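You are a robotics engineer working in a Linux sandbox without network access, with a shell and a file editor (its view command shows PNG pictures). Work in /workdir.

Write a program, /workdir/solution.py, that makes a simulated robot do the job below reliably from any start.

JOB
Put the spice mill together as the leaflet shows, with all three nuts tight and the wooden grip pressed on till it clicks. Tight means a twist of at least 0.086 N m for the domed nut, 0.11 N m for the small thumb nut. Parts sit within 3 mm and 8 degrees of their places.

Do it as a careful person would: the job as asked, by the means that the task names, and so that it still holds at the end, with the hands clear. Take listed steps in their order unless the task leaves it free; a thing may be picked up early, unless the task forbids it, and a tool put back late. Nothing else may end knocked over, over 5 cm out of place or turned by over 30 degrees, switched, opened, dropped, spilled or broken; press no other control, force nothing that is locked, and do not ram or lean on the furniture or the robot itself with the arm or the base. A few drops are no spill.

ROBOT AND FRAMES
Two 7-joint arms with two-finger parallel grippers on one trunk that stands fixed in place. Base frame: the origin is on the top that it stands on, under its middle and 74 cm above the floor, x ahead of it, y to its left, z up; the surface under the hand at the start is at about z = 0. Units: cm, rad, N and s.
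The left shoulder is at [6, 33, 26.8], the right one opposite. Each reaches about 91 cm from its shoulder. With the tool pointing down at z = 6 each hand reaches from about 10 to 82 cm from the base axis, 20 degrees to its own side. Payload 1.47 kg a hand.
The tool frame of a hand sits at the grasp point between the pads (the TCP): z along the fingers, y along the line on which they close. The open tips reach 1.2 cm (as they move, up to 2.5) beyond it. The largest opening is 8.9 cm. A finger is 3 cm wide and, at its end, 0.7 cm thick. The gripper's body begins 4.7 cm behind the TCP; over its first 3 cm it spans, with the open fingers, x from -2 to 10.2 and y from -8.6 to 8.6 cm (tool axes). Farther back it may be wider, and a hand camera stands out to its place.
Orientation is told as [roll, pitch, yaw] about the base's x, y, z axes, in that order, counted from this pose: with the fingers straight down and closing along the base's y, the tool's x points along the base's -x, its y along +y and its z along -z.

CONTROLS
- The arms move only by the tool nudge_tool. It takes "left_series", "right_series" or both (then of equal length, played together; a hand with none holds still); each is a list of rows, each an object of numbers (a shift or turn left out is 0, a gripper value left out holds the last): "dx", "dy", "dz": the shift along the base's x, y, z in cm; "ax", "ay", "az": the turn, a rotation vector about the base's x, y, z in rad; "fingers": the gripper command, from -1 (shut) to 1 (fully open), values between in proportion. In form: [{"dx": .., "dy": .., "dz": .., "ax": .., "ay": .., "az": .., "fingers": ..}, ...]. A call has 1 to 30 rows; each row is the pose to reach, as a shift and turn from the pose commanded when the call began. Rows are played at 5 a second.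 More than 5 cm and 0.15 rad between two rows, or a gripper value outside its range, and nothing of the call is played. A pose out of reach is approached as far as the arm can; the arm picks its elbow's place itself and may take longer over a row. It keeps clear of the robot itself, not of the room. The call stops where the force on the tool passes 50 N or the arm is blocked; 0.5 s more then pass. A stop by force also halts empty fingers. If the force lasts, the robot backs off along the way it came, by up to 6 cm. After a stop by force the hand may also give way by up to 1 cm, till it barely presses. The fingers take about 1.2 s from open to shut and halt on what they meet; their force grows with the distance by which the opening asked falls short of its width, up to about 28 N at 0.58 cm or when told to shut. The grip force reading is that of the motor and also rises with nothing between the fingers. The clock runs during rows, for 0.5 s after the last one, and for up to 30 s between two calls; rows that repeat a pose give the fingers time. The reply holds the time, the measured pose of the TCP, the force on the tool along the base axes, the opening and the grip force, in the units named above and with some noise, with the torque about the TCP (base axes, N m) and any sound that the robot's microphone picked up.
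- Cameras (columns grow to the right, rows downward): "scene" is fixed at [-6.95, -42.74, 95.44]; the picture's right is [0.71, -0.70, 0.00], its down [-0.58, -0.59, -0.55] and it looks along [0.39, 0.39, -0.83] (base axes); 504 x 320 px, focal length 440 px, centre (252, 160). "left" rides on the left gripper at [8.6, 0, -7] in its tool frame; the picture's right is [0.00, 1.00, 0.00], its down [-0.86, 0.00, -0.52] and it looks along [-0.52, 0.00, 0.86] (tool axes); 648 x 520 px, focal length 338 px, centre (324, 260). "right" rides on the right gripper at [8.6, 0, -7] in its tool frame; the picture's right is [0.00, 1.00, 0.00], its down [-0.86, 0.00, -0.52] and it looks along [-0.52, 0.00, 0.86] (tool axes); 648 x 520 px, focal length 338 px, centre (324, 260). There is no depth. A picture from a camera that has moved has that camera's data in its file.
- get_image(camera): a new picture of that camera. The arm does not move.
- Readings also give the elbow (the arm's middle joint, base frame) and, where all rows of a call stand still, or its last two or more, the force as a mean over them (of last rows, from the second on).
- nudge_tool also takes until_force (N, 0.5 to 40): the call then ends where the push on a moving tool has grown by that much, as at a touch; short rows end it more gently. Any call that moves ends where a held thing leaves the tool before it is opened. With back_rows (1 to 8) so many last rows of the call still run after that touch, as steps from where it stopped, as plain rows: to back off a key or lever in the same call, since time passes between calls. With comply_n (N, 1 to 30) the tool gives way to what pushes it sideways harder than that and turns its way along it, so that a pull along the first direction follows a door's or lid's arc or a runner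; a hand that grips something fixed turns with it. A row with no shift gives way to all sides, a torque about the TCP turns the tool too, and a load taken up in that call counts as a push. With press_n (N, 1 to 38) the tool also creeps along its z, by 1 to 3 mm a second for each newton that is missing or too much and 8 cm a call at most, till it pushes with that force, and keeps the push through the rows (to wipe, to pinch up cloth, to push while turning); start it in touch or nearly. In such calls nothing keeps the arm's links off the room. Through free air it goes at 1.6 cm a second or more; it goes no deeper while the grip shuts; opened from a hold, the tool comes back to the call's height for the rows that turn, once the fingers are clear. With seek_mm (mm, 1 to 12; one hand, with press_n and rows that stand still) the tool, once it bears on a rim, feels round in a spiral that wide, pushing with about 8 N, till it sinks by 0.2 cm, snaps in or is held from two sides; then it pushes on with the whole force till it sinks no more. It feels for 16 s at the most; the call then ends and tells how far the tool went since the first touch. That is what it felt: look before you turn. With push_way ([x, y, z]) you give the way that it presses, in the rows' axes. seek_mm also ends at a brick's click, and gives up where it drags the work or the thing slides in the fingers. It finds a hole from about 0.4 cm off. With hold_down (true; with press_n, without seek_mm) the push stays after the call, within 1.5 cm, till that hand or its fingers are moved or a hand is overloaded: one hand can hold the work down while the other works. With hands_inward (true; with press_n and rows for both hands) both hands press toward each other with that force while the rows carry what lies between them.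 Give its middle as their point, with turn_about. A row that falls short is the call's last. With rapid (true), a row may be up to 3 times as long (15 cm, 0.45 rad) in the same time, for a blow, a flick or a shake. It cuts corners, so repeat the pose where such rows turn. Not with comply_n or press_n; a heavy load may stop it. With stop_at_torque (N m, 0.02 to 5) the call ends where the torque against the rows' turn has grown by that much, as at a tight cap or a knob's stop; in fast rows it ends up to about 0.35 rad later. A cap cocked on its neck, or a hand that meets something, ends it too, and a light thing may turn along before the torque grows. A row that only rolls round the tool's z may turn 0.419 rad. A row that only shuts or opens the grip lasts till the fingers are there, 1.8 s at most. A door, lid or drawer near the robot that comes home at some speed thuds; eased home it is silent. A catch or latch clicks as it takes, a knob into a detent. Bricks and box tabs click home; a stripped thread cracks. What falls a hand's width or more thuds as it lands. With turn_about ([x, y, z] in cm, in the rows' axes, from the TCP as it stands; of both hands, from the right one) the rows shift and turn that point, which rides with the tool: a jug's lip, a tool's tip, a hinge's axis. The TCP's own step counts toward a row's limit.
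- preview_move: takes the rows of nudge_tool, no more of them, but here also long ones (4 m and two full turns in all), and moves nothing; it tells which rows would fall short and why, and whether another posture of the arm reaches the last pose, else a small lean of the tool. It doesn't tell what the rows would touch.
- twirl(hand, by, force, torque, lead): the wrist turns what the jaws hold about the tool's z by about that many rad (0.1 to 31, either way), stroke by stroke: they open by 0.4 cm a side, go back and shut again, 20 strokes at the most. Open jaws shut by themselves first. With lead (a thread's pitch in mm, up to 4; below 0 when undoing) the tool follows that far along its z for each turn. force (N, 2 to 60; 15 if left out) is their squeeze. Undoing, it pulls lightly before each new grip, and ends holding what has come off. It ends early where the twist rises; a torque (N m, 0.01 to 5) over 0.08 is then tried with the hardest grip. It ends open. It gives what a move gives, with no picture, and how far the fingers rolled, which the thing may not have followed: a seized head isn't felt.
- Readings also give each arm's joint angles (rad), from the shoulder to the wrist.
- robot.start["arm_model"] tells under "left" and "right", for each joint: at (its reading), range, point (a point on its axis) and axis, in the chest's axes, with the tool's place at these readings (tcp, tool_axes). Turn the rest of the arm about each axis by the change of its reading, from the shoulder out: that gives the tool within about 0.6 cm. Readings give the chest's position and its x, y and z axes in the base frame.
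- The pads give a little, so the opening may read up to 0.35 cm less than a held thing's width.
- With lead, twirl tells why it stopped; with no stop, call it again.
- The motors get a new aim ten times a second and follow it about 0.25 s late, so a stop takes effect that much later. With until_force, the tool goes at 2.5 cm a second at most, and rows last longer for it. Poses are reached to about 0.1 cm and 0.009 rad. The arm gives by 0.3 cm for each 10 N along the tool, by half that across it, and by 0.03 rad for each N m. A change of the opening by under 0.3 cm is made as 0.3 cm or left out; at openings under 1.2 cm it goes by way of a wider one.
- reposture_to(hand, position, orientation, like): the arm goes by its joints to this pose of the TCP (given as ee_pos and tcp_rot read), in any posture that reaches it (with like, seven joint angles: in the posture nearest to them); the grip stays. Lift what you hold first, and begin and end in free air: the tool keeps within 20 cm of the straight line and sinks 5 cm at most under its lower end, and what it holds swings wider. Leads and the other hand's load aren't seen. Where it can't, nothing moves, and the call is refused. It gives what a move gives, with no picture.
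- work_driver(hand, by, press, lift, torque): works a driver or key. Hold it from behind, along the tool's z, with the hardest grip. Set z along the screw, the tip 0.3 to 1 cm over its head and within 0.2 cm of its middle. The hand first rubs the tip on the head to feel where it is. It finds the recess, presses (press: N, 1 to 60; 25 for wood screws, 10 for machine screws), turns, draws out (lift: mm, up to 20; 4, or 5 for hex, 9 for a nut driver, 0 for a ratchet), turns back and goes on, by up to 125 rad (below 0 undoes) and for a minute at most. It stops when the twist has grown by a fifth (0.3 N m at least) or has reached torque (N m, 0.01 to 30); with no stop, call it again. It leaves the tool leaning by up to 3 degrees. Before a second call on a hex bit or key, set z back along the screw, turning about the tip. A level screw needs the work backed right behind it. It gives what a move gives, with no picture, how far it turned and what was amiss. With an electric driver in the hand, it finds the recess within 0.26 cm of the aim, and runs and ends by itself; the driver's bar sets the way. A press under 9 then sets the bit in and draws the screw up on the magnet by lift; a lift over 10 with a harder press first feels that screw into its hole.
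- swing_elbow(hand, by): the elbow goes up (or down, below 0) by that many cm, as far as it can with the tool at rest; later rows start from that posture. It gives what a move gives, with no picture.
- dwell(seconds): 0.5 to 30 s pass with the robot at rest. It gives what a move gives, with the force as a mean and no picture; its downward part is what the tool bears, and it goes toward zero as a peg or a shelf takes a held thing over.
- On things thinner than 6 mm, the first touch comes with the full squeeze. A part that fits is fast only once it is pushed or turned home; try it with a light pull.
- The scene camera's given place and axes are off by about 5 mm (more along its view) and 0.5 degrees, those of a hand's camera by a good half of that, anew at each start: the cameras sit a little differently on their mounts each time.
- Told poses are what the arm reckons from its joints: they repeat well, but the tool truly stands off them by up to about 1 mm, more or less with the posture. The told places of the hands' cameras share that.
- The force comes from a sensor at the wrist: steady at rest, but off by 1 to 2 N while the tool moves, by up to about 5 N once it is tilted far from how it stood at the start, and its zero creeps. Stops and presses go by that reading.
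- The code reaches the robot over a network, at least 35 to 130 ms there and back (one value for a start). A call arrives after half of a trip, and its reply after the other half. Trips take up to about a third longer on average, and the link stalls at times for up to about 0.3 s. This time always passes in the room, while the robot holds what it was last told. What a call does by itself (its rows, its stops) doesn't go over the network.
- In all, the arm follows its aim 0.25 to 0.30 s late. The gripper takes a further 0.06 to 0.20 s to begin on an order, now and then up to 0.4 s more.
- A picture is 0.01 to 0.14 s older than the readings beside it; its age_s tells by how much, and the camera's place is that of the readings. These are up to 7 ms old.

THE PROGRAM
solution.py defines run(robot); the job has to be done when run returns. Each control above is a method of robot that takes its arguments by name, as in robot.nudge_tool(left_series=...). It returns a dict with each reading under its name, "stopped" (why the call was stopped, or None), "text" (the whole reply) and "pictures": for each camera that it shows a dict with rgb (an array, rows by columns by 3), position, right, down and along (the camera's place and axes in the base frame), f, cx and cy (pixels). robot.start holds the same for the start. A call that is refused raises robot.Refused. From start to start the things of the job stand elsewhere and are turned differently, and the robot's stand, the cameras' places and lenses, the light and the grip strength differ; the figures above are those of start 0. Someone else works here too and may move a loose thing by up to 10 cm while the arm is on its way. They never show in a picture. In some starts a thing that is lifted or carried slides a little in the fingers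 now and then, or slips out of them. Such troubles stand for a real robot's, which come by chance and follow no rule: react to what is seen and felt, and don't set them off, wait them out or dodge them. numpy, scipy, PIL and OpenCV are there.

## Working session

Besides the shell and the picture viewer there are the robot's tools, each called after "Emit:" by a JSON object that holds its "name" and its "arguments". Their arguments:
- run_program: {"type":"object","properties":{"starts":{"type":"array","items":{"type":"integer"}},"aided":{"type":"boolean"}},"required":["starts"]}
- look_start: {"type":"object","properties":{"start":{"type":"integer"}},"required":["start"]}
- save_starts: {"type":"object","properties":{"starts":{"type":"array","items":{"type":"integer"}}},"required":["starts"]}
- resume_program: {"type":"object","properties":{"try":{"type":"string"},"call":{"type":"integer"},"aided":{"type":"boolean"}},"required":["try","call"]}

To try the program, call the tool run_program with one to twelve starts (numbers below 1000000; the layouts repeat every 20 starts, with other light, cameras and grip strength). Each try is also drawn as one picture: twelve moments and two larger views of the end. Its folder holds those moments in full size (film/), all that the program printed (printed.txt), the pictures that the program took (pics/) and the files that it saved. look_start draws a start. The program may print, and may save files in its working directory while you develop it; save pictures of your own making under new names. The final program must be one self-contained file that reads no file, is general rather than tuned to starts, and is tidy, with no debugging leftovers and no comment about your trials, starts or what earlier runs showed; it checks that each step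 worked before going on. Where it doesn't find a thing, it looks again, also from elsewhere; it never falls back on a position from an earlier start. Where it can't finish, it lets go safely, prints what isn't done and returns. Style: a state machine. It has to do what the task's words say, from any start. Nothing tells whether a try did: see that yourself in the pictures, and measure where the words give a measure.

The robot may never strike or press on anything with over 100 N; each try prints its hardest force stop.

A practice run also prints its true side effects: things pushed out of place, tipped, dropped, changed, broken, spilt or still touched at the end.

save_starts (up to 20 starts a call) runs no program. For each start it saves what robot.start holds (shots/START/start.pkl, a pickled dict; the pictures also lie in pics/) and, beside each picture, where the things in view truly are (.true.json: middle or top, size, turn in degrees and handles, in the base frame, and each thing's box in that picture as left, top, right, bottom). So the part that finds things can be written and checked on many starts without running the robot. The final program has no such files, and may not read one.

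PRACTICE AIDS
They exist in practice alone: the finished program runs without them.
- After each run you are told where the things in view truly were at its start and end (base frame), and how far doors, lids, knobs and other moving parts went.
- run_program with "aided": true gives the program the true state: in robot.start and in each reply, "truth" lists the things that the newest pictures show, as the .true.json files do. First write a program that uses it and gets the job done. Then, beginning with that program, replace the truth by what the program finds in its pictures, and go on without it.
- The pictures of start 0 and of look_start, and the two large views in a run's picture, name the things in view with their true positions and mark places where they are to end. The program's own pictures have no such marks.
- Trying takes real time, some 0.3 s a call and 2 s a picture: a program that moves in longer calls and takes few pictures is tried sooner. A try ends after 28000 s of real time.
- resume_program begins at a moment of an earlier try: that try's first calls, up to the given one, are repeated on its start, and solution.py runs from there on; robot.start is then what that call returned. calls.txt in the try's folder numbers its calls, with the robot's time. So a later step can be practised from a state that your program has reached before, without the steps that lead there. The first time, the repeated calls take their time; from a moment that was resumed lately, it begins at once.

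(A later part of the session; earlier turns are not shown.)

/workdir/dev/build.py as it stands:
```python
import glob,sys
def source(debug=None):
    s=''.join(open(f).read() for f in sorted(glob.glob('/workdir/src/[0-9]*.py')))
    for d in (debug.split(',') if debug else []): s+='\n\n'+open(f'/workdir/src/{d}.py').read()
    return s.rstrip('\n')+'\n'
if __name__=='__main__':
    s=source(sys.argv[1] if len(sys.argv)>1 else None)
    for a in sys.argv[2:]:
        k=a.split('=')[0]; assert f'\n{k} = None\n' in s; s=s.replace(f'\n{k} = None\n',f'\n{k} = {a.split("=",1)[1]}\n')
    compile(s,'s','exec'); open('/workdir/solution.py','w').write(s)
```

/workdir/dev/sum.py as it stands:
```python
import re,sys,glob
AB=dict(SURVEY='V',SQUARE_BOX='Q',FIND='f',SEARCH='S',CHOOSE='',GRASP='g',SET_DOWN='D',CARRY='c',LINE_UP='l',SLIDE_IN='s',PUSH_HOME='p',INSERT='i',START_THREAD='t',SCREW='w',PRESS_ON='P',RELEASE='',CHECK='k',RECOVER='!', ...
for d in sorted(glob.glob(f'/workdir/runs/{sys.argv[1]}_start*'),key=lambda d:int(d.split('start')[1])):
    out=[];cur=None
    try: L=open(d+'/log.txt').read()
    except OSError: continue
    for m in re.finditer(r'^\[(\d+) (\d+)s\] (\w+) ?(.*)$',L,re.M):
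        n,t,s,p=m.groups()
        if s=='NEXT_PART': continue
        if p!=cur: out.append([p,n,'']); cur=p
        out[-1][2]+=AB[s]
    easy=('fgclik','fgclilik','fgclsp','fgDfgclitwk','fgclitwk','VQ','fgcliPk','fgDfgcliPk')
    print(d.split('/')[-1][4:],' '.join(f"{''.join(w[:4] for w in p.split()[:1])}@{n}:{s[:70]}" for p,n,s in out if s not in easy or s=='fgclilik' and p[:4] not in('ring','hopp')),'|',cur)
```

```bash
cd /workdir; cat src/10_shapes.py src/20_parts.py
```

```text
from collections import Counter
from contextlib import suppress
from dataclasses import dataclass
from enum import Enum, auto
from functools import cached_property, lru_cache
from itertools import product

import cv2
import numpy as np
from scipy.linalg import block_diag

UP = np.array([0.0, 0.0, 1.0])


# ---------------------------------------------------------------- geometry (cm, rad)

def unit(v):
    v = np.asarray(v, float)
    return v / np.maximum(np.linalg.norm(v, axis=-1, keepdims=True), 1e-12)


def turn(vector):
    return cv2.Rodrigues(np.asarray(vector, float))[0]


def turn_vector(R):
    return cv2.Rodrigues(np.asarray(R, float))[0].ravel()


def about_y(angle):
    return turn([0, angle, 0])


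def about_z(angle):
    return turn([0, 0, angle])


def wrap(angle, period=2 * np.pi):
    return (angle + period / 2) % period - period / 2


def heading(R):
    return np.arctan2(R[1, 0], R[0, 0])


def tilt(R):
    return np.arccos(np.clip(R[2, 2], -1, 1))


def swing(a, b):
    """The shortest rotation that takes direction a to direction b."""
    axis = np.cross(a, b)
    return turn(unit(axis) * np.arctan2(np.linalg.norm(axis), np.dot(a, b)))


def angle_between(A, B):
    return np.linalg.norm(turn_vector(A @ B.T))


def distance(a, b):
    return np.linalg.norm(np.subtract(a, b))


def circle(count):
    return np.arange(count) * 2 * np.pi / count


def middles(lo, hi, gap):
    count = max(1, int(np.ceil((hi - lo) / gap)))
    return lo + (hi - lo) * (np.arange(count) + 0.5) / count, (hi - lo) / count


def crossing(P, ray, lo, hi):
    """Where rays enter and leave a block."""
    a, b = (lo - P) / (ray + 1e-9), (hi - P) / (ray + 1e-9)
    a, b = np.minimum(a, b), np.maximum(a, b)
    return np.maximum(np.maximum(a[..., 0], a[..., 1]), a[..., 2]), np.minimum(np.minimum(b[..., 0], b[..., 1]), b[..., 2])


# ---------------------------------------------------------------- shapes
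# A line element is a row: point (3), direction (3), the normals on its two sides (3 + 3), length.

class Solid:
    def __init__(self, at=(0, 0, 0), R=np.eye(3)):
        self.at, self.R = np.array(at, float), R

    def inside(self, P):
        return self.holds((P - self.at) @ self.R)

    def lines(self, gap):
        E = self.own_lines(gap)
        E[:, :12] = (E[:, :12].reshape(-1, 3) @ self.R.T).reshape(-1, 12)
        E[:, :3] += self.at
        return E

    def skin(self, gap):
        return self.own_skin(gap) @ self.R.T + self.at


class Turned(Solid):
    """A solid of revolution about z, given by its anticlockwise (r, z) outline."""
    CELL = 0.02

    def __init__(self, outline, **pose):
        super().__init__(**pose)
        self.outline = np.array(outline, float)
        self.corner = np.array([0, self.outline[:, 1].min() - 2 * self.CELL])
        cells = (self.outline - self.corner) / self.CELL
        self.section = np.zeros(cells.max(0).astype(int)[::-1] + 4, np.uint8)
        cv2.fillPoly(self.section, [np.round(cells * 16).astype(np.int32)], 1, shift=4)

    def holds(self, P):
        rows, columns = self.section.shape
        r = np.minimum(np.hypot(P[..., 0], P[..., 1]) / self.CELL + 0.5, columns - 1)
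        z = np.clip((P[..., 2] - self.corner[1]) / self.CELL + 0.5, 0, rows - 1)
        return self.section[z.astype(int), r.astype(int)] > 0

    def own_lines(self, gap):
        def swept(rz, a):
            return np.c_[rz[0] * np.cos(a), rz[0] * np.sin(a), np.full(len(a), rz[1])]

        sides = np.roll(self.outline, -1, 0) - self.outline
        normals = unit(sides[:, ::-1] * [1, -1])
        rows = []
        for i, (point, side) in enumerate(zip(self.outline, sides)):
            if point[0] > 0:
                a = circle(max(12, int(2 * np.pi * point[0] / gap)))
                rows.append(np.c_[swept(point, a), swept((1, 0), a + np.pi / 2), swept(normals[i - 1], a),
                                  swept(normals[i], a), np.full(len(a), a[1] * point[0])])
            if normals[i, 0] > 0.05:
                a = circle(40)
                places, length = middles(0, np.linalg.norm(side), gap)
                rows += [np.c_[swept(point + unit(side) * s, a), swept(unit(side), a), swept(normals[i], a - a[1] / 2),
                               swept(normals[i], a + a[1] / 2), np.full(len(a), length)] for s in places]
        return np.vstack(rows)

    def own_skin(self, gap):
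        rings = []
        for a, b in zip(self.outline, np.roll(self.outline, -1, 0)):
            for r, z in np.linspace(a, b, int(np.linalg.norm(b - a) / gap) + 1, endpoint=False):
                angle = circle(int(2 * np.pi * r / gap) + 1)
                rings.append(np.c_[r * np.cos(angle), r * np.sin(angle), np.full(len(angle), z)])
        return np.vstack(rings)


class Block(Solid):
    def __init__(self, xs, ys, zs, **pose):
        super().__init__(**pose)
        self.lo, self.hi = np.sort(np.array([xs, ys, zs], float)).T

    def holds(self, P):
        between = (P > self.lo) & (P < self.hi)
        return between[..., 0] & between[..., 1] & between[..., 2]

    def own_lines(self, gap):
        rows = []
        for i, j, k in ((0, 1, 2), (1, 2, 0), (2, 0, 1)):
            places, length = middles(self.lo[k], self.hi[k], gap)
            for a, sign_a in ((self.lo[i], -1), (self.hi[i], 1)):
                for b, sign_b in ((self.lo[j], -1), (self.hi[j], 1)):
                    E = np.zeros((len(places), 13))
                    E[:, [i, j, 3 + k, 6 + i, 9 + j, 12]] = a, b, 1, sign_a, sign_b, length
                    E[:, k] = places
                    rows.append(E)
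        return np.vstack(rows)

    def own_skin(self, gap):
        axes = [np.linspace(a, b, int(np.ceil((b - a) / gap)) + 1) for a, b in zip(self.lo, self.hi)]
        P = np.stack(np.meshgrid(*axes), -1).reshape(-1, 3)
        return P[~self.holds(P)]


class Shape:
    """A union of solids less some cuts, with the edges that a camera can see of it."""

    def __init__(self, solids, cuts=(), gap=0.25, rounding=0.0):
        self.solids, self.cuts, self.rounding = solids, cuts, rounding
        self.skin = np.vstack([s.skin(0.25) for s in solids])
        self.lo, self.hi = self.skin.min(0), self.skin.max(0)
        self.middle = (self.lo + self.hi) / 2
        self.radius = np.linalg.norm(self.skin - self.middle, axis=1).max()
        self.steps = np.cumsum(np.linspace(0.05, min(0.12 * self.radius, 0.8), 24))
        E = np.vstack([s.lines(gap) for s in (*solids, *cuts)])
        P, A, B = E[:, :3], E[:, 6:9], E[:, 9:12]
        bend = (A * B).sum(1, keepdims=True)
        sharp = bend[:, 0] < 0.72
        signs = np.array([[-1, -1], [-1, 1], [1, -1], [1, 1]])
        across = np.stack([A - bend * B, B - bend * A], 1) / np.maximum(1 - bend ** 2, 0.4)[:, None]
        filled = self.inside(P[:, None] + 0.05 * signs @ across)
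        hollow = sharp & (filled.sum(1) == 3)
        flip = np.where(hollow[:, None], signs[filled.argmin(1)], -signs[filled.argmax(1)])
        A[sharp] *= flip[sharp, :1]
        B[sharp] *= flip[sharp, 1:]
        out = unit(A + B)
        real = np.where(sharp, filled.sum(1) % 2 == 1, self.inside(P - 0.06 * out) & ~self.inside(P + 0.06 * out))
        self.E, self.out, self.sharp, self.hollow = E[real], out[real], sharp[real], hollow[real]
        self.levels = (P * A).sum(1)[real], (P * B).sum(1)[real]

    def inside(self, P):
        hit = np.zeros(P.shape[:-1], bool)
        for solid in self.solids:
            hit |= solid.inside(P)
        for cut in self.cuts:
            hit &= ~cut.inside(P)
        return hit

    def edges(self, eye):
        """Point, direction, outward direction and length of each edge in sight, and whether it is a contour."""
        a, b = self.E[:, 6:9] @ eye > self.levels[0], self.E[:, 9:12] @ eye > self.levels[1]
        k = np.flatnonzero(np.where(self.hollow, a & b, np.where(self.sharp, a | b, a != b)))
        P = self.E[k, :3] + 0.04 * self.out[k]
        k = k[~self.inside(P[:, None] + unit(eye - P)[:, None] * self.steps[:, None]).any(1)]
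        E, out, contour = self.E[k], self.out[k], (a != b)[k]
        side = unit(np.cross(E[:, 3:6], eye - E[:, :3]))
        bulge = np.where(contour[:, None], side * np.sign((side * out).sum(1, keepdims=True)), out)
        inset = bulge - (E[:, 6:9] + E[:, 9:12]) / (1 + (E[:, 6:9] * E[:, 9:12]).sum(1, keepdims=True))
        return E[:, :3] + self.rounding * inset * (self.sharp & ~self.hollow)[k, None], E[:, 3:6], out, E[:, 12], contour


def tube(inner, outer, bottom, top, **pose):
    return Turned([(inner, bottom), (outer, bottom), (outer, top), (inner, top)], **pose)


def both(half):
    return -half, half


class Thing:
    def __init__(self, shape, R, t):
        self.shape, self.R, self.t = shape, R, np.array(t, float)

    @property
    def middle(self):
        return self.at(self.shape.middle)

    @property
    def skin(self):
        return self.at(self.shape.skin)

    def dots(self, count):
        return self.at(self.shape.skin[::len(self.shape.skin) // count + 1])

    def at(self, P):
        return np.asarray(P) @ self.R.T + self.t

    def own(self, P):
        return (P - self.t) @ self.R

    def moved(self, shift=(0, 0, 0), R=np.eye(3)):
        """The thing turned about its middle and shifted."""
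        return Thing(self.shape, R @ self.R, self.middle + shift - R @ self.R @ self.shape.middle)

    def placed(self, R, t):
        """The thing, so far given in a frame that stands at R and t, in the base frame."""
        return Thing(self.shape, R @ self.R, R @ self.t + t)

    def within(self, R, t):
        return Thing(self.shape, R.T @ self.R, (self.t - t) @ R)

    def hides(self, P, eye):
        Q = self.own(P)
        ray = unit(self.own(eye) - Q)
        enter, leave = crossing(Q, ray, self.shape.lo, self.shape.hi)
        near = np.maximum(enter, 0.15) < np.minimum(leave, distance(eye, P[0]))
        if near.any():
            reach = np.linspace(np.maximum(enter[near], 0.15), leave[near], 22, axis=1)[:, 1:-1]
            near[near] = self.shape.inside(Q[near, None] + ray[near, None] * reach[..., None]).any(1)
        return near


# ---------------------------------------------------------------- the things of the job
# Each has its origin under its middle; the box's x points to its back.

BOARD_TOP, BOX_TOP, STUD_Y, SPINDLE_TOP, PIN_X = 0.8, 7.2, 6.8, 18.2, 8.55

SHAPES = {
    "box": Shape(
        [Block(both(6), both(8.2), (1.2, BOX_TOP)), Block(both(6.5), both(8.8), (0, 1.2)), tube(2.55, 3.2, BOX_TOP, 7.9)]
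        + [Turned([(0, BOX_TOP), (0.9, BOX_TOP), (0.9, 8), (0.3, 8), (0.3, 9.5), (0, 9.5)], at=(0, y, 0)) for y in both(STUD_Y)],
        [Block(both(3.3), both(0.45), (BOX_TOP, 7.9)), Block((-6, 4), both(3), (1.2, 4.6)), tube(0, 0.65, 4.9, BOX_TOP)], gap=0.4),
    "drawer": Shape(
        [Block((-3.7, 5.5), both(2.8), (0, 3.2)),
         Turned([(0, 3.7), (0.35, 3.7), (0.35, 4.4), (0.8, 4.8), (0.8, 5.5), (0, 5.5)], at=(0, 0, 1.6), R=about_y(-np.pi / 2))],
        [Block((-3.25, 5.05), both(2.35), (0.45, 3.2))], gap=0.35, rounding=0.2),
    "spindle": Shape([tube(0, 0.6, 0, 11.25), Block(both(0.4), both(0.4), (11.25, 12.15)), tube(0, 0.3, 12.15, 13.3)]),
    "cone": Shape([Turned([(0.62, 0), (1.55, 0), (1.55, 0.8), (1.03, 2), (0.62, 2)])]),
    "ring": Shape([tube(1.8, 2.4, 0, 2)] + [Block((s * 2.3, s * 3.1), both(0.28), (0, 0.65)) for s in both(1)], rounding=0.08),
    "hopper": Shape(
        [Turned([(2.52, 0), (2.9, 0), (2.9, 1.1), (3.9, 5), (3.55, 5), (2.52, 1.1)]), tube(0.69, 1.08, 3.2, 4)]
        + [Block(both(1.11), (s * 2.7, s * 7.9), (0, 0.4)) for s in both(1)]
        + [Block(both(0.25), (s * 0.9, s * 3.3), (3.5, 4)) for s in both(1)],
        [tube(0, 0.38, 0, 0.4, at=(0, y, 0)) for y in both(STUD_Y)], gap=0.35, rounding=0.12),
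    "thumb nut": Shape([Turned([(0.3, 0), (0.6, 0), (0.6, 1.04), (1.08, 1.04), (1.08, 2), (0.3, 2)])], rounding=0.04),
    "cover": Shape([Turned([(0.69, 0), (3.45, 0), (3.45, 0.5), (3.9, 0.5), (3.9, 0.8), (1.18, 1.4), (1.18, 2.6), (0.69, 2.6)])], gap=0.35),
    "collar": Shape([tube(0.7, 1.3, 0, 1)], rounding=0.1),
    "crank": Shape(
        [Block(both(1.1), both(1.1), (0, 1)), Block((1.1, 9.5), both(0.8), (0, 0.52)), tube(0, 0.25, 0.52, 2.4, at=(PIN_X, 0, 0))],
        [Block(both(0.45), both(0.45), (0, 1))], rounding=0.1),
    "washer": Shape([tube(0.39, 1.15, 0, 0.3)], rounding=0.06),
    "domed nut": Shape([Turned([(0.3, 0), (1.28, 0), (1.28, 1.05), (1.15, 1.05), (1.05, 1.5), (0.75, 1.95), (0.3, 2.2),
                                (0, 2.2), (0, 1.2), (0.3, 1.2)])], rounding=0.08),
    "grip": Shape([Turned([(0.27, 0), (0.8, 0), (1.28, 1.18), (1.28, 2.6), (0.98, 3.2), (0.39, 3.5), (0, 3.5), (0, 2), (0.27, 2)])]),
    "board": Shape([Block(both(14), both(11), (0, BOARD_TOP))], gap=0.6, rounding=0.05),
    "holder": Shape([tube(0.7, 1.54, 0, 3)]),
    "rails": Shape([Block(both(1.9), (s * 3.17, s * 3.83), (0, 0.85)) for s in both(1)]),
    "peg": Shape([tube(0, 0.8, -1, 0), tube(0, 0.28, 0, 0.7)]),
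    "leaflet": Shape([Block((0, 0.3), both(21), (0, 32), R=about_y(0.6))], gap=1.0),
}

# What stands on each of the two boards, and the parts that are kept on it.
FITTINGS = [{"holder": (9, -7.2, BOARD_TOP)}, {"rails": (10, 2.5, BOARD_TOP), "peg": (-10, 7.5, 1.8)}]
KEPT_ON = {"spindle": "holder", "washer": "peg"}

# The small features that show how a nearly round part is turned, with the angle after which they repeat.
KEYS = {
    "spindle": (Shape([Block(both(0.4), both(0.4), (11.25, 12.15))], gap=0.12), np.pi / 2),
    "ring": (Shape([Block((s * 2.4, s * 3.1), both(0.28), (0, 0.65)) for s in both(1)], gap=0.12), np.pi),
}
KNOB = Shape(SHAPES["drawer"].solids[1:], gap=0.15)
ROUND = ("cone", "thumb nut", "cover", "collar", "washer", "domed nut", "grip")
SAME_WAY_UP = ("collar", "washer")

# From the largest part to the least: the length of edge that it shows, then its lightness, redness and yellowness.
LOOKS = {
    "hopper": (38, (-1.7, -0.7), (0.35, 1.05), (-0.3, -0.1)),
    "drawer": (21, (-0.95, 0.1), (-0.15, 0.05), (-0.05, 0.25)),
    "cover": (13, (-0.5, 0.4), (-0.3, -0.1), (-0.38, -0.17)),
    "crank": (15, (-1.3, -0.3), (-0.4, 0), (-0.36, -0.15)),
    "spindle": (4.5, (-0.8, 0.4), (-0.4, -0.15), (-0.35, -0.1)),
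    "washer": (3.5, (-0.5, 0.8), (-0.4, -0.1), (-0.4, -0.1)),
    "ring": (9, (-0.7, 0), (-0.4, -0.12), (-0.33, -0.1)),
    "cone": (5, (-0.8, 0.2), (-0.4, -0.12), (-0.36, -0.15)),
    "collar": (6, (-1.85, -0.5), (-0.3, 0.05), (-0.33, 0.03)),
    "domed nut": (5.5, (-1.1, -0.1), (-0.15, 0.2), (0.1, 0.8)),
    "thumb nut": (3.5, (-1.3, 0.5), (-0.25, 0.3), (-0.25, 0.8)),
    "grip": (2.5, (-0.45, 0.3), (-0.15, 0.1), (-0.05, 0.2)),
}
NAMES = {kind: ["left thumb nut", "right thumb nut"] if kind == "thumb nut" else [kind] for kind in LOOKS}
KIND = {name: kind for kind, names in NAMES.items() for name in names}
```

```bash
cd /workdir; cat src/40_body.py src/50_search.py; cat src/debug.py
```

```text
# ---------------------------------------------------------------- the robot's own body

DOWN = np.diag([-1.0, 1.0, -1.0])
CAMERA_AT = np.array([8.6, 0, -7.0])
SIGHT = 0.42  # a hand's camera sees freely past the fingers at this angle to them
WIDEST = 8.9


def tool_axes(yaw, lean=0.0):
    """Fingers down; a positive lean lifts the camera's side of the hand."""
    return about_z(yaw) @ about_y(lean) @ DOWN


def from_angles(angles):
    return about_z(angles[2]) @ about_y(angles[1]) @ turn([angles[0], 0, 0]) @ DOWN


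def to_angles(R):
    M = R @ DOWN
    return [np.arctan2(M[2, 1], M[2, 2]), np.arcsin(np.clip(-M[2, 0], -1, 1)), heading(M)]


def camera_pose(target, span, bearing, slant, upright):
    """The tool's pose for looking at a point from this bearing, with the camera over or under the fingers."""
    R = tool_axes(bearing, SIGHT + slant) if upright else tool_axes(bearing + np.pi, SIGHT - slant)
    return target - R @ (CAMERA_AT + span * np.array([-np.sin(SIGHT), 0, np.cos(SIGHT)])), R


def tip_reach(width):
    """How far the fingertips stand beyond the TCP at this opening."""
    return np.sqrt(30.25 - (width / 2 - 0.9) ** 2) - 2.99


def finger_blocks(width):
    tip, blocks = tip_reach(width), []
    for s in both(1):
        inner = s * width / 2
        blocks += [Block(both(1.5), (inner, inner + s * 0.7), (tip - 4.2, tip)),
                   Block(both(0.8), (inner + s * 0.3, inner + s * 1.35), (tip - 4.2, tip - 0.85)),
                   Block(both(0.9), (inner + s * 0.2, inner + s * 1.9), (tip - 5.2, tip - 3.3))]
    return blocks


def palm_blocks(width):
    tip = tip_reach(width)
    blocks = [Block((-2.1, 2.4), both(5.3), (-9, -4.7)), Block(both(4.4), both(4.6), (-20, -9)),
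              Block((-6, -3), both(1.8), (-12, -8)), Block((2, 9.5), both(2.2), (-13.5, -8)),
              Block((7, 10.5), both(2.4), (-10.5, -6.3))]
    for s in both(1):
        blocks += [Block(both(0.8), (0, s * 4.3), (-2.2, 0), at=(0, s * (width / 2 + 1.7), tip - 4.2), R=turn([-s * 0.6, 0, 0])),
                   Block(both(0.8), (0, s * min(width / 2 + 5.3, 8.7)), (-9, tip - 6.6))]
    return blocks


@lru_cache(None)
def finger_dots(width):
    return np.vstack([block.lines(0.45)[:, :3] for block in finger_blocks(width)])


@lru_cache(None)
def palm_dots(width):
    return np.vstack([block.lines(1.2)[:, :3] for block in palm_blocks(width)] + [palm_blocks(width)[0].skin(1.2)])


def link_block(a, b, radius):
    return Block(both(radius), both(radius), (-radius / 2, np.linalg.norm(b - a) + radius / 2), at=a, R=swing(UP, unit(b - a)))


class Blocks:
    """Many blocks at once, placed by R and t."""

    def __init__(self, blocks, R=np.eye(3), t=np.zeros(3), margin=0.0):
        self.R = R @ np.array([b.R for b in blocks])
        self.at = np.array([b.at for b in blocks]) @ R.T + t
        self.lo, self.hi = np.array([b.lo for b in blocks]) - margin, np.array([b.hi for b in blocks]) + margin

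    def own(self, P):
        return (P[None] - self.at[:, None]) @ self.R

    def distance(self, P):
        Q = self.own(P)
        return np.linalg.norm(np.maximum(np.maximum(self.lo[:, None] - Q, Q - self.hi[:, None]), 0), axis=2).min(0)

    def hides(self, P, eye):
        Q = self.own(P)
        enter, leave = crossing(Q, self.own(eye[None]) - Q, self.lo[:, None], self.hi[:, None])
        return (np.maximum(enter, 0) < np.minimum(leave, 1)).any(0)


CAMERA_STAND = Block((-8, 9), both(6), (0, 90))


class Chain:
    """An arm's joints."""

    def __init__(self, start, side):
        model, chest = start["arm_model"][side], np.array(start["chest position"])
        self.rest, self.limits = np.array(model["at"]), np.array(model["range"])
        self.points, self.axes = np.array(model["point"]) + chest, unit(model["axis"])
        self.tcp, self.tool = np.array(model["tcp"]) + chest, np.array(model["tool_axes"]).T
        self.sense = np.sign(self.axes[0, 2])
        self.cross = np.cross(np.eye(3), self.axes[:, None])
        self.cross2 = self.cross @ self.cross

    def forward(self, q):
        """The tool's place and axes, and each joint's place and axis."""
        angle = (q - self.rest)[:, None, None]
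        steps = np.eye(3) + np.sin(angle) * self.cross + (1 - np.cos(angle)) * self.cross2
        R, t, points, axes = np.eye(3), np.zeros(3), np.empty((7, 3)), np.empty((7, 3))
        for i in range(7):
            points[i], axes[i] = R @ self.points[i] + t, R @ self.axes[i]
            R = R @ steps[i]
            t = points[i] - R @ self.points[i]
        return R @ self.tcp + t, R @ self.tool, points, axes

    def inverse(self, p, R, q, margin=0.08):
        lo, hi = self.limits[:, 0] + margin, self.limits[:, 1] - margin
        for _ in range(40):
            tcp, tool, points, axes = self.forward(q)
            error = np.r_[(p - tcp) / 30, turn_vector(R @ tool.T)]
            if np.abs(error).max() < 2e-3:
                return q
            J = np.r_[np.cross(axes, tcp - points).T / 30, axes.T]
            for _ in range(2):
                step = J.T @ np.linalg.solve(J @ J.T + 1e-4 * np.eye(6), error)
                blocked = ((q <= lo) & (step < 0)) | ((q >= hi) & (step > 0))
                if not blocked.any():
                    break
                J[:, blocked] = 0
            q = np.clip(q + step * min(1, 0.5 / (np.abs(step).max() + 1e-9)), lo, hi)
        return None

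    def postures(self, p, R):
        """Joint angles for a pose, with the elbow high and with it to either side."""
        wrist = p - 22 * R[:, 2] - self.points[0]
        for sway in (0, -0.6, 0.6):
            q = np.array([self.sense * np.arctan2(wrist[1], wrist[0]) - 0.8 * sway, -0.4, sway, 2.3, 0, 1.0, 0])
            _, tool, _, axes = self.forward(q)
            q[6] = np.clip(turn_vector(swing(R[:, 2], tool[:, 2]) @ R @ tool.T) @ axes[6], -2.9, 2.9)
            q = self.inverse(p, R, q)
            if q is not None and q[1] > -1.4 and abs(q[2]) < 1.4 and abs(q[4]) < 1.7 and q[5] > 0.3:
                yield q

    @staticmethod
    def strain(q):
        limits = 2 * max(0, abs(q[6]) - 2.55) + max(0, 0.5 - q[5]) + 2 * max(0, q[3] - 2.7) + max(0, 1.6 - q[3])
        return 0.3 * abs(q[2]) + 0.15 * abs(q[4]) + limits

    def link_blocks(self, q):
        """The column, the upper arm, the forearm and the wrist."""
        tcp, tool, points, _ = self.forward(q)
        return [link_block(points[0] * [1, 1, 0], points[0], 5.5), link_block(points[1], points[3], 6.5),
                link_block(points[3], points[4], 6), link_block(points[4], tcp - 19 * tool[:, 2], 5)]


# ---------------------------------------------------------------- searching for things

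class Relief:
    """How strongly the pictures agree on a level edge, for each place in a region and each direction."""
    WAYS, RISE = 8, 0.6

    def __init__(self, views, lo, hi, cell):
        self.views, self.lo, self.cell = views, np.array(lo, float), cell
        self.size = np.ceil((np.array(hi) - lo) / cell).astype(int)
        self.layers, self.sight = {}, {}

    def weights(self, z):
        """For each picture, how well it sees each place at about this height."""
        z = 3 * (z // 3) + 1.5
        if z not in self.sight:
            coarse = self.size // 5 + 1
            axes = [self.lo[k] + (np.arange(coarse[k]) + 0.5) * self.size[k] * self.cell / coarse[k] for k in (0, 1)]
            P = np.stack(np.meshgrid(*axes, [z], indexing="ij"), -1).reshape(-1, 3)
            maps = [view.sees(P) * np.maximum(unit(view.eye - P)[:, 2], 0) ** 2 for view in self.views]
            self.sight[z] = [m.reshape(coarse).astype(np.float32) for m in maps]
        return [cv2.resize(m, self.size[::-1]) for m in self.sight[z]]

    def layer(self, level):
        if level not in self.layers:
            z = level * self.RISE
            total, weights = np.zeros((self.WAYS, *self.size), np.float32), self.weights(z)
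            for view, weight in zip(self.views, weights):
                uv, along, strength = view.edgels
                a, b = (ray * (z - view.eye[2]) / np.minimum(ray[:, 2:], -1e-3)
                        for ray in (view.rays(uv), view.rays(uv + along)))
                cells = np.round(((a + view.eye)[:, :2] - self.lo) / self.cell).astype(int)
                k = np.flatnonzero(((cells >= 0) & (cells < self.size)).all(1))
                k = k[np.argsort(strength[k])]
                marks = np.zeros(total.shape, np.float32)
                way = self.way(b[k] - a[k])
                for step, share in ((-1, 0.6), (1, 0.6), (0, 1)):
                    marks[(way + step) % self.WAYS, cells[k, 0], cells[k, 1]] = share * strength[k]
                for plane, marked in zip(total, marks):
                    plane += weight * np.maximum(marked, 0.75 * cv2.dilate(marked, np.ones((3, 3))))
            total /= sum(weights) + 0.4
            self.layers[level] = (255 * np.maximum(total - 0.5 * total.mean(0), 0)).astype(np.uint8)
        return self.layers[level]

    def way(self, along):
        return np.round(np.arctan2(along[:, 1], along[:, 0]) * self.WAYS / np.pi).astype(int) % self.WAYS

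    def score(self, thing):
        """How well the thing's edges are met when it is shifted to each place."""
        P, along, _, length, contour = thing.shape.edges(thing.own(thing.middle + 300 * UP))
        P, along = thing.at(P), along @ thing.R.T
        share = np.cumsum(length * np.hypot(along[:, 0], along[:, 1]) * np.where(contour, 1, 0.5) * (P[:, 2] < self.ceiling))
        k = np.searchsorted(share, (np.arange(64) + 0.5) / 64 * share[-1])
        total = np.zeros(self.size, np.uint16)
        for (i, j), z, way in zip(np.round(P[k, :2] / self.cell).astype(int), P[k, 2], self.way(along[k])):
            source = self.layer(int(round(z / self.RISE)))[way, max(i, 0):self.size[0] + min(i, 0), max(j, 0):self.size[1] + min(j, 0)]
            total[max(-i, 0):max(-i, 0) + source.shape[0], max(-j, 0):max(-j, 0) + source.shape[1]] += source
        return (total >> 6).astype(np.uint8)

    def peaks(self, poses, count, each, taken=()):
        """A thing's few best poses at each of the best places that are not taken."""
        self.ceiling = min(pose.t[2] for pose in poses) + 9
        maps = np.zeros((len(poses), *self.size), np.uint8)
        for k, pose in enumerate(poses):
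            maps[k] = self.score(pose)
        best, reach, places = maps.max(0), int(0.8 / self.cell), []
        for thing in taken:
            cells = np.round((thing.skin[:, :2] - self.lo) / self.cell).astype(np.int32)
            cv2.fillConvexPoly(best, cv2.convexHull(cells[:, ::-1].copy()), 0)
        for _ in range(count):
            i, j = np.unravel_index(best.argmax(), best.shape)
            i0, j0 = max(i - reach, 0), max(j - reach, 0)
            window = maps[:, i0:i + reach + 1, j0:j + reach + 1]
            places.append([])
            for k in np.argsort(window.max((1, 2)))[::-1][:each]:
                spot = self.lo + self.cell * np.add(np.unravel_index(window[k].argmax(), window.shape[1:]), (i0, j0))
                places[-1].append(poses[k].moved([*spot, 0]))
            best[max(i - 2 * reach, 0):i + 2 * reach + 1, max(j - 2 * reach, 0):j + 2 * reach + 1] = 0
        return places


def resting(shape, R, floor):
    """The shape turned by R, with its middle over the origin and its lowest point on the floor."""
    return Thing(shape, R, [*-(R @ shape.middle)[:2], floor - (shape.skin @ R[2]).min()])


def leanings(*rings):
    return [turn(angle * np.array([np.cos(a), np.sin(a), 0])) for angle, count in rings for a in circle(count)]


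@lru_cache(None)
def poses_of(name):
    """The ways in which a thing may stand or lie."""
    if name in ("box", "board"):
        return [resting(SHAPES[name], about_z(a), 0) for a in circle(96)[:48]]
    if name == "leaflet":
        return [resting(SHAPES[name], about_z(a), 0) for a in np.linspace(-0.3, 0.3, 16)]
    tipped = leanings((0, 1), (0.35, 6))
    if name == "drawer":
        turns = [about_z(a) for a in circle(48)]
    elif name == "hopper":
        turns = [lean @ about_z(a) for a in circle(36)[:18] for lean in leanings((0, 1), (0.2, 4))]
    elif name == "crank":
        turns = [about_z(a) @ turn(v) for a in circle(40)
                 for v in ([0, 0, 0], [0.55, 0, 0], [-0.55, 0, 0], [0, 0.17, 0], [0, -0.17, 0], [np.pi, 0, 0])]
    elif name == "spindle":
        turns = leanings((np.pi / 2, 48))
    elif name == "ring":
        turns = [lean @ about_z(a) for a in circle(8)[:4] for lean in tipped + leanings((np.pi, 1))]
    elif name in ("cover", "washer"):
        turns = tipped + leanings((2.8, 6) if name == "cover" else (0.7, 8))
    else:
        turns = tipped + leanings((0.65, 10), (1.15, 12), (np.pi / 2, 16), (2.4, 10), (np.pi, 1))
    return [resting(SHAPES[name], R, floor) for R in turns for floor in (0, BOARD_TOP)]


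def support(thing, views):
    """The share of the thing's edges that the pictures show, and their worth summed over a picture."""
    found = whole = count = 0
    for view in views:
        P, uv, normal, length, contour = outline(thing, view)
        if len(P) < 8:
            continue
        along = normal[:, ::-1] * [1, -1]
        line = sample(view.tone, uv[:, None] + normal[:, None] * np.array([-1.2, -0.6, 0, 0.6, 1.2])[:, None])
        across = (((line[:, 2:] - line[:, :3]) / 1.2) ** 2).sum(2).max(1)
        ends = sample(view.tone, uv[:, None] + along[:, None] * np.array([-0.8, 0.8])[:, None])
        askew = (((ends[:, 1] - ends[:, 0]) / 1.6) ** 2).sum(1)
        weight = length * np.where(contour, 1, 0.5)
        found, whole, count = found + weight @ (across / (across + 6 * askew + 0.5)), whole + weight.sum(), count + 1
    return (found / whole, (found - 0.3 * whole) / (count + 0.5)) if count else (0, 0)


def best_views(thing, views):
    """Up to five pictures that show the thing largest and most freely."""
    P = thing.dots(20)
    worth = [view.sees(P, thing.shape).mean() / distance(view.eye, thing.middle) for view in views]
    return [views[k] for k in np.argsort(worth)[::-1][:5] if worth[k] > 0]


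def best_of(things, views):
    return max(things, key=lambda thing: support(thing, views)[1])


def tint(colours, wood):
    """Lightness, redness and yellowness against the table's wood."""
    return (colours - wood) @ np.array([[1 / 3, 1, 0], [1 / 3, -1, 1], [1 / 3, 0, -1]])


def shade(thing, views, woods):
    P = thing.dots(150)
    seen = [tint(view.colours(P[~thing.hides(P, view.eye)], thing.shape), woods[view.side]) for view in views]
    seen = [np.median(tints, 0) for tints in seen if len(tints) > 5]
    return np.median(seen, 0) if seen else np.full(3, 9.0)


def wood_colour(views):
    P = np.stack(np.meshgrid(np.linspace(5, 50, 30), np.linspace(-55, 55, 60), [0]), -1).reshape(-1, 3)
    colours = np.vstack([view.colours(P) for view in views])
    warmth = colours[:, 0] - colours[:, 2]
    low, high = np.percentile(warmth, [50, 85])
    return np.median(colours[(warmth > low) & (warmth < high)], 0)


def keyed(kind, thing, views):
    """The part turned about its axis to where the pictures show its tabs or its square."""
    key, period = KEYS[kind]
    angles = np.arange(-0.5, 0.5, 0.05 / period) * period
    seen = best_of([Thing(key, thing.R @ about_z(a), thing.t) for a in angles], views)
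    return Thing(thing.shape, seen.R, thing.t)


# ================================================================ development harness
import os, pickle, time, traceback

cv2.setNumThreads(1)
RESUME = None
STOP_AFTER = None
TRUE = {'spice mill box': 'box', 'spice drawer': 'drawer', 'mill spindle': 'spindle', 'cone burr': 'cone', 'ring burr': 'ring',
        'red hopper': 'hopper', 'hopper cover': 'cover', 'spacer collar': 'collar', 'iron crank': 'crank', 'crank washer': 'washer',
        'small thumb nut': 'thumb nut', 'domed nut': 'domed nut', 'wooden crank grip': 'grip'}
SHAPE_NAME = {id(shape): name for name, shape in SHAPES.items()}


def pack(t):
    return SHAPE_NAME.get(id(t.shape)) or t.shape.solids[0].hi, t.R, t.t


def unpack(p):
    shape = SHAPES[p[0]] if isinstance(p[0], str) else Shape([Block(both(p[0][0]), both(p[0][1]), (0, p[0][2]))], gap=5)
    return Thing(shape, p[1], p[2])


def snapshot(job):
    b = job.bench
    return dict(things={n: pack(t) for n, t in b.things.items()}, boards=[pack(t) for t in b.boards], fitted=list(b.fitted),
                woods=b.woods, mistaken=[pack(t) for t in b.mistaken], mounts=[h.mount for h in job.rig.hands],
                reply={k: v for k, v in job.rig.reply.items() if k != 'pictures'})


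def restore(job, s):
    b = job.bench
    b.things.clear()
    b.things.update({n: unpack(p) for n, p in s['things'].items()})
    b.boards, b.fitted, b.woods, b.mistaken = [unpack(p) for p in s['boards']], list(s['fitted']), s['woods'], [unpack(p) for p in s['mistaken']]
    job.rig.reply = s['reply']
    for h, m in zip(job.rig.hands, s['mounts']):
        h.mount = m
        h.read()


class Recorder:
    def __init__(self, robot, n=0, start=None):
        self.robot, self.n, self.Refused, self.truth, self.clock = robot, n, robot.Refused, [], 0
        self.start = {**(start or {}), **robot.start}
        self.tape, self.log = open('tape.pkl', 'wb'), open('log.txt', 'w')
        self.keep('start', {}, self.start)

    def say(self, text):
        self.log.write(text + '\n')
        self.log.flush()

    def keep(self, control, arguments, reply):
        r = {k: v for k, v in reply.items() if k != 'pictures'}
        r['pictures'] = {s: {k: v for k, v in p.items() if k != 'rgb'} for s, p in reply.get('pictures', {}).items()}
        pickle.dump((self.n, control, arguments, r), self.tape)
        self.tape.flush()
        if control == 'get_image' and reply.get('truth'):
            self.truth = reply['truth']
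        self.clock = reply.get('clock', self.clock)

    def __getattr__(self, control):
        def call(**a):
            self.n += 1
            try:
                r = getattr(self.robot, control)(**a)
            except self.robot.Refused as e:
                self.keep(control, a, {'refused': str(e)})
                self.say(f'    {self.n} {control} REFUSED {e}')
                raise
            self.keep(control, a, r)
            if control == 'get_image':
                self.say(f"    {self.n} pic {a['camera']}")
            else:
                s = a.get('hand') or ('left' if 'left_series' in a else 'right')
                rows = a.get(s + '_series', [])
                o = ' '.join(f'{k}={v:.2g}' for k, v in a.items() if isinstance(v, (int, float)))
                f = lambda k, n=2: ','.join(f'{x:.{n}f}' for x in r[f'{s}_{k}'])
                self.say(f"    {self.n} {s[0]} {len(rows) or control} {o} p {f('ee_pos')} r {f('tcp_rot')} w {r[s + '_grip_width']:.2f} F {f('ft_force', 1)} Tz {r[s + '_ft_torque'][2]:.3f}"
                         + (f" STOP {r['stopped'][:60]}" if r['stopped'] else '') + (f" HEARD {r['heard']}" if r.get('heard') else ''))
            return r
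        return call


def compare(job, truth, name):
    thing = job.things.get(name)
    found = [t for t in truth if TRUE.get(t['name']) == KIND.get(name, name)]
    if thing is None:
        return f'{name}: unknown'
    text = f"{name} at {np.round(thing.middle, 2)} tilt {np.degrees(tilt(thing.R)):.0f} yaw {np.degrees(heading(thing.R)):.0f}"
    if found:
        t = min(found, key=lambda t: distance(t['centre'], thing.middle))
        text += f" | err {np.round(thing.middle - t['centre'], 2)} tilt {t['tilt']} yaw {t['yaw'] + 90:.0f}"
    return text


def instrument(job, rec):
    def wrapped(f, name):
        def g():
            if name == 'NEXT_PART':
                pickle.dump(snapshot(job), open(f'snap_{rec.n}.pkl', 'wb'))
                if STOP_AFTER in job.bench.fitted:
                    return State.FINISH
            t0, result = time.process_time(), 'TROUBLE'
            rec.say(f"[{rec.n} {rec.clock:.0f}s] {name} {job.step.name if job.step else ''}")
            try:
                result = f()
                return result
            except Trouble as e:
                result = f'TROUBLE {e}'
                raise
            finally:
                text = f"  => {getattr(result, 'name', result)} cpu {time.process_time() - t0:.1f}"
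                if name == 'CHOOSE' and job.plan:
                    p = job.plan
                    text += f" {p.hand.side} seat {p.to_seat} cost {p.cost:.1f} x {p.pinch.band.x} lean {p.pinch.lean:.2f} aside {p.pinch.aside} depth {p.pinch.depth} open {p.opening:.1f} drop {p.goal.drop:.2f}"
                elif name == 'SURVEY':
                    text += ''.join('\n     ' + compare(job, rec.truth, n) for n in ('box', *KIND))
                elif name != 'NEXT_PART':
                    text += ' ' + compare(job, rec.truth, job.step.name if job.step else 'box')
                rec.say(text)
        return g
    for state in State:
        if state is not State.FINISH:
            setattr(job, state.name.lower(), wrapped(getattr(job, state.name.lower()), state.name))


def run(robot):
    if RESUME:
        folder, n = RESUME
        rec = Recorder(robot, n, pickle.load(open('/workdir/shots/0/start.pkl', 'rb')))
    else:
        rec = Recorder(robot)
    job = Job(rec)
    instrument(job, rec)
    try:
        if RESUME:
            restore(job, pickle.load(open(f'/workdir/runs/{folder}/snap_{n}.pkl', 'rb')))
        job.run(State.NEXT_PART if RESUME else State.SURVEY)
    except Exception:
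        rec.say(traceback.format_exc())
        print(traceback.format_exc()[-600:])
```

```bash
cd /workdir; ls runs | tail -14; python dev/sum.py 028 | cut -c1-420; cat dev/lib.py | head -120
```

```text
026_start0
027_start0
028_start20
028_start23
028_start25
028_start27
028_start29
028_start30
028_start32
028_start33
028_start34
028_start36
028_start37
028_start38
start20 ring@153:fgclililik hopp@223:fgclilililil!cc!c!Dfgclilik left@376:fgDfgclitwkw!wk righ@505:fgD!fgDfgcl!clitl!cl!Dfgclitlitw!w!w!wk wash@846:fgclilik dome@902:fgDfgclitw!w!wk grip@1049:fgDfgcliPkP!fgcl!cl!c!fSfg!fgfg!fg!fgc!fSfSfSfSfSfSfSfSfSf | grip
start23 left@243:fgclitw!w!w!wk righ@362:fgDfgclitw!w!wk grip@769:fgcliPkPk | grip
start25 draw@29:fgclslslsp ring@171:fg!fg!fgclilik left@287:fgDfgclitw!wk righ@397:fgDfgDfgc!clitlitlitlitlitlitw!w!w!w! | right thumb nut
start27 draw@29:fgDfgclsp ring@170:fgclilililililililililililiD | ring
start29 left@238:fgDfgclitwkw!w!wk righ@377:fgDfg!fgDfgDfgclitw!w!wk cove@576:fgclilililililililililililiD | cover
start30 hopp@206:fgDfgclilik left@272:fgDfgclitwk!w!wk righ@397:fgDfgclitw!w!w!w! | right thumb nut
start32 @0:VQQQ draw@59:fgDfSfSfSfSfSfSfSfSfSfSf | drawer
start33 @0:VQQ left@249:fgDfgclitw!www | left thumb nut
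start34 left@241:fgD!DfgD!DfgDfgDfg!fSfgDfgDfgclitw!w!wk righ@543:fgDfgclitw!w!w!wk wash@803:fgclililililililililililili | washer
start36 draw@29:fgDfSfSfSfSfgclsp ring@314:fgclililililililililililil!cD | ring
start37 ring@141:fgc!c!fSfgclilik hopp@218:fgclililik left@289:fgclitw!w!w!w! | left thumb nut
start38 draw@29:fgc!c!DfSfSfgfSfgc!DfSfSfgclsp spin@275:fgc!fSf!f!f!f!f!f!f!f!f!f!f!f!f!f!f!f | spindle
import sys,time,pickle,json,glob; sys.path.insert(0,'/workdir/dev')
import build
exec(compile(build.source(),'/workdir/dev/sol.py','exec')); open('/workdir/dev/sol.py','w').write(build.source())
from data import survey as survey_data
from mont import mont
np.set_printoptions(precision=2,suppress=True,linewidth=200)
cv2.setNumThreads(1)
TRUE={'spice mill box':'box','spice drawer':'drawer','mill spindle':'spindle','cone burr':'cone','ring burr':'ring','red hopper':'hopper','hopper cover':'cover','spacer collar':'collar','iron crank':'crank','crank washer':'washer','small thumb nut':'thumb nut','domed nut':'domed nut','wooden crank grip':'grip','spice mill leaflet':'leaflet','burr board':'board','crank board':'board'}
def overlay(view,things,size=360,margin=1.25,dots=True,focus=None):
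    if not isinstance(things,list): things=[things]
    uv=view.project(focus if isinstance(focus,np.ndarray) else (focus or things[0]).skin)
    c=(uv.min(0)+uv.max(0))/2; s=size/((uv.max(0)-uv.min(0)).max()*margin)
    M=np.array([[-s,0,size/2+s*c[0]],[0,-s,size/2+s*c[1]]])
    im=cv2.warpAffine(view.rgb,M,(size,size),flags=cv2.INTER_CUBIC)[:,:,::-1].copy()
    if dots:
        for th in things:
            P,uv,n,l,co=outline(th,view)
            for p,e in zip(uv@M[:,:2].T+M[:,2],co):
                cv2.circle(im,tuple(np.round(p*16).astype(int)),14,(0,255,0) if e else (255,0,255),-1,cv2.LINE_AA,4)
    return im
def loadpic(f):
    p=json.load(open(f[:-4]+'.json')); p['rgb']=cv2.imread(f)[:,:,::-1].copy(); return p
S0=pickle.load(open('/workdir/shots/0/start.pkl','rb'))
CH={s:Chain(S0,s) for s in('left','right')}
def screens(l,side):
    out=[]
    for s in CH:
        R=from_angles(l[s+'_tcp_rot']); p=np.array(l[s+'_ee_pos']); w=l[s+'_grip_width']
        fb=finger_blocks(w); pb=palm_blocks(w); lb=CH[s].link_blocks(np.array(l[s+'_joint angles']))
        if s==side: out+=[Blocks(fb+pb[-4:],R,p,0.05),Blocks(lb[:2])]
        else: out+=[Blocks(fb+pb,R,p),Blocks(lb)]
    return out
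def err(tr,kind,th):
    t=min((t for t in tr if TRUE.get(t['name'])==kind),key=lambda t:np.linalg.norm(np.array(t['centre'][:2])-th.middle[:2]))
    return np.linalg.norm(np.array(t['centre'])-th.middle),t['tilt']
def tape(folder):
    out=[]
    with open(f'/workdir/runs/{folder}/tape.pkl','rb') as f:
        while True:
            try: out.append(pickle.load(f))
            except EOFError: return out
_dbg=open('/workdir/src/debug.py').read(); exec(_dbg[:_dbg.index('class Recorder')].replace('TRUE = ','_T = ')); exec(_dbg[_dbg.index('def compare'):_dbg.index('def instrument')])
class Replay:
    """plays a try's replies back"""
    class Refused(Exception): pass
    def __init__(s,folder,n):
        s.folder=folder; s.T={e[0]:e for e in tape(folder)}; s.n=n; s.start=S0; s.truth=[]
        fs=sorted(glob.glob(f'/workdir/runs/{folder}/pics/*.png'),key=lambda f:int(f.split('/')[-1].split('_')[0])); s.files=dict(zip([k for k in s.T if s.T[k][1]=='get_image'][::-1],fs[::-1]))
    def reply(s,n):
        r=dict(s.T[n][3])
        if s.T[n][1]=='get_image':
            side=s.T[n][2]['camera']; f=s.files[n]; assert side in f
            r['pictures']={side:{**r['pictures'][side],'rgb':cv2.imread(f)[:,:,::-1].copy()}}; s.truth=r.get('truth') or s.truth
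        return r
    def __getattr__(s,ctl):
        def call(**a):
            s.n+=1
            if s.n not in s.T or s.T[s.n][1]!=ctl: raise EOFError(f'diverged at {s.n}')
            if 'refused' in s.T[s.n][3]: raise s.Refused(s.T[s.n][3]['refused'])
            return s.reply(s.n)
        return call
def job_at(folder,n):
    k=max(k for k in (int(f.split('_')[-1][:-4]) for f in glob.glob(f'/workdir/runs/{folder}/snap_*.pkl')) if k<=n)
    job=Job(Replay(folder,k)); restore(job,pickle.load(open(f'/workdir/runs/{folder}/snap_{k}.pkl','rb'))); return job
def view_at(job,n):
    r=job.rig.robot; k=n
    while r.T[k][1]=='get_image' or 'refused' in r.T[k][3]: k-=1
    job.rig.reply=r.T[k][3]
    for h in job.rig.hands: h.read()
    r.n=n-1; return (job.left if r.T[n][2]['camera']=='left' else job.right).picture()
def pics_in(job,a,b): return [n for n in range(a,b+1) if job.rig.robot.T[n][1]=='get_image']
```

```bash
cd /workdir; bash dev/lg.sh 028_start23 170 | awk 'NR>0' | grep -v "pic " | sed -n 1,10p; cat dev/lg.sh dev/seg.sh; ls dev; cat dev/t_meas.py
```

```text
[0 0s] SURVEY   => SQUARE_BOX cpu 28.5
[30 48s] SQUARE_BOX   => NEXT_PART cpu 0.0 box at [35.41 11.84  4.75] tilt 0 yaw -6 | err [-0.09 -0.06 -0.05] tilt 0 yaw -6
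[30 48s] NEXT_PART   => FIND cpu 0.0
[30 48s] FIND drawer  => CHOOSE cpu 1.3 drawer at [25.59 30.42  2.4 ] tilt 0 yaw 0 | err [-0.01 -0.08 -0.  ] tilt 0 yaw 0
[35 83s] CHOOSE drawer  => GRASP cpu 0.9 left seat True cost 1.2 x -2.4 lean -0.20 aside 0.4 depth 0.6 open 7.3 drop 0.00
[35 83s] GRASP drawer  => CARRY cpu 0.1 drawer at [25.52 30.39  5.92] tilt 0 yaw -0 | err [-0.08 -0.11  3.52] tilt 0 yaw 0
[42 100s] CARRY drawer  => LINE_UP cpu 0.7 drawer at [23.02 13.18 13.22] tilt 0 yaw -6 | err [ 0.02 -0.02  0.12] tilt 0 yaw -6
[50 111s] LINE_UP drawer  => SLIDE_IN cpu 0.3 drawer at [23.13 13.21  3.29] tilt 0 yaw -6 | err [ 0.13  0.01 -0.01] tilt 0 yaw -5
[55 120s] SLIDE_IN drawer  => PUSH_HOME cpu 0.0 drawer at [29.86 12.57  2.94] tilt 0 yaw -6 | err [ 6.86 -0.63 -0.36] tilt 0 yaw -5
[61 134s] PUSH_HOME drawer  => NEXT_PART cpu 0.1 drawer at [33.34 12.14  2.81] tilt 0 yaw -6 | err [-0.06 -0.06  0.01] tilt 0 yaw -6
grep -v '^    [0-9]' /workdir/runs/$1/log.txt | awk '/^\[/{printf "%s",$0;next}{print}' | grep -v '^     [a-z]' | cut -c1-${2:-190}
# seg.sh folder from to [width]
awk -v a=$2 -v b=$3 '{n=-1} /^    [0-9]/{n=$1} /^\[/{n=substr($1,2)} n>=0{cur=n+0} cur>=a&&cur<=b{print}' /workdir/runs/$1/log.txt | sed 's/stopped in row/row/; s/ (\(left\|right\) hand): the force on the tool change/ F/; s/until_force/uf/; s/stop_at_torque/sat/; s/^    //' | grep -v ' pic ' | cut -c1-${4:-150}
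ba0.py
ba1.py
base.py
build.py
cover.py
cover2.py
data.py
dims.py
dry_all.sh
ed.py
exp.py
kin.py
layouts.py
lg.sh
lib.py
mont.py
par.sh
run_a.py
run_b.py
run_c.py
run_d.py
run_e.py
run_lib.py
see.py
seg.sh
shape.py
sol.py
sum.py
t_bench.py
t_body.py
t_body2.py
t_cal.py
t_close.py
t_col.py
t_cone.py
t_d7.py
t_dims.py
t_dry.py
t_find.py
t_find2.py
t_label.py
t_lay.py
t_loc.py
t_meas.py
t_miss.py
t_mount.py
t_mount2.py
t_mount3.py
t_noise.py
t_prof.py
t_rail.py
t_ref.py
t_rep.py
t_round.py
t_slip.py
t_stat.py
t_survey.py
t_tips.py
t_x.py
"""replay a try and show the fits after each measure between two calls: folder from to"""
from lib import *
folder,a,b=sys.argv[1],int(sys.argv[2]),int(sys.argv[3])
job=job_at(folder,a); r=job.rig.robot; ims=[]
old=job.measure
def measure(views):
    try: old(views)
    finally:
        if r.n>=a:
            sp=job.things.get('spindle'); bx=job.bench.box; tr={TRUE.get(t['name']):t for t in r.truth}
            print(r.n,compare(job,r.truth,job.step.name),'| box',bx.middle[:2]-tr['box']['centre'][:2],round(np.degrees(heading(bx.R)),1),tr['box']['yaw']+90,'| top-box',(sp.at([0,0,13.3])-bx.t)[:2],'foot',(sp.t-bx.t)[:2],'true mid',np.subtract(tr['spindle']['centre'],tr['box']['centre'])[:2] if 'spindle' in tr else '',round(support(sp,views)[0],2))
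            foc=job.part.middle+np.array(list(product((-1,1),repeat=3)))*max(job.part.shape.radius*.7,2)-[0,0,1]
            ims.extend(overlay(v,[job.part,sp,bx],focus=foc,size=420,margin=1) for v in views)
        if r.n>=b: raise EOFError
job.measure=measure
try: job.run(State.NEXT_PART)
except EOFError as e: print(e)
ims=ims[-8:]
cv2.imwrite('/workdir/m1.png',np.vstack([np.hstack(ims[k::2]) for k in (0,1)]))
```

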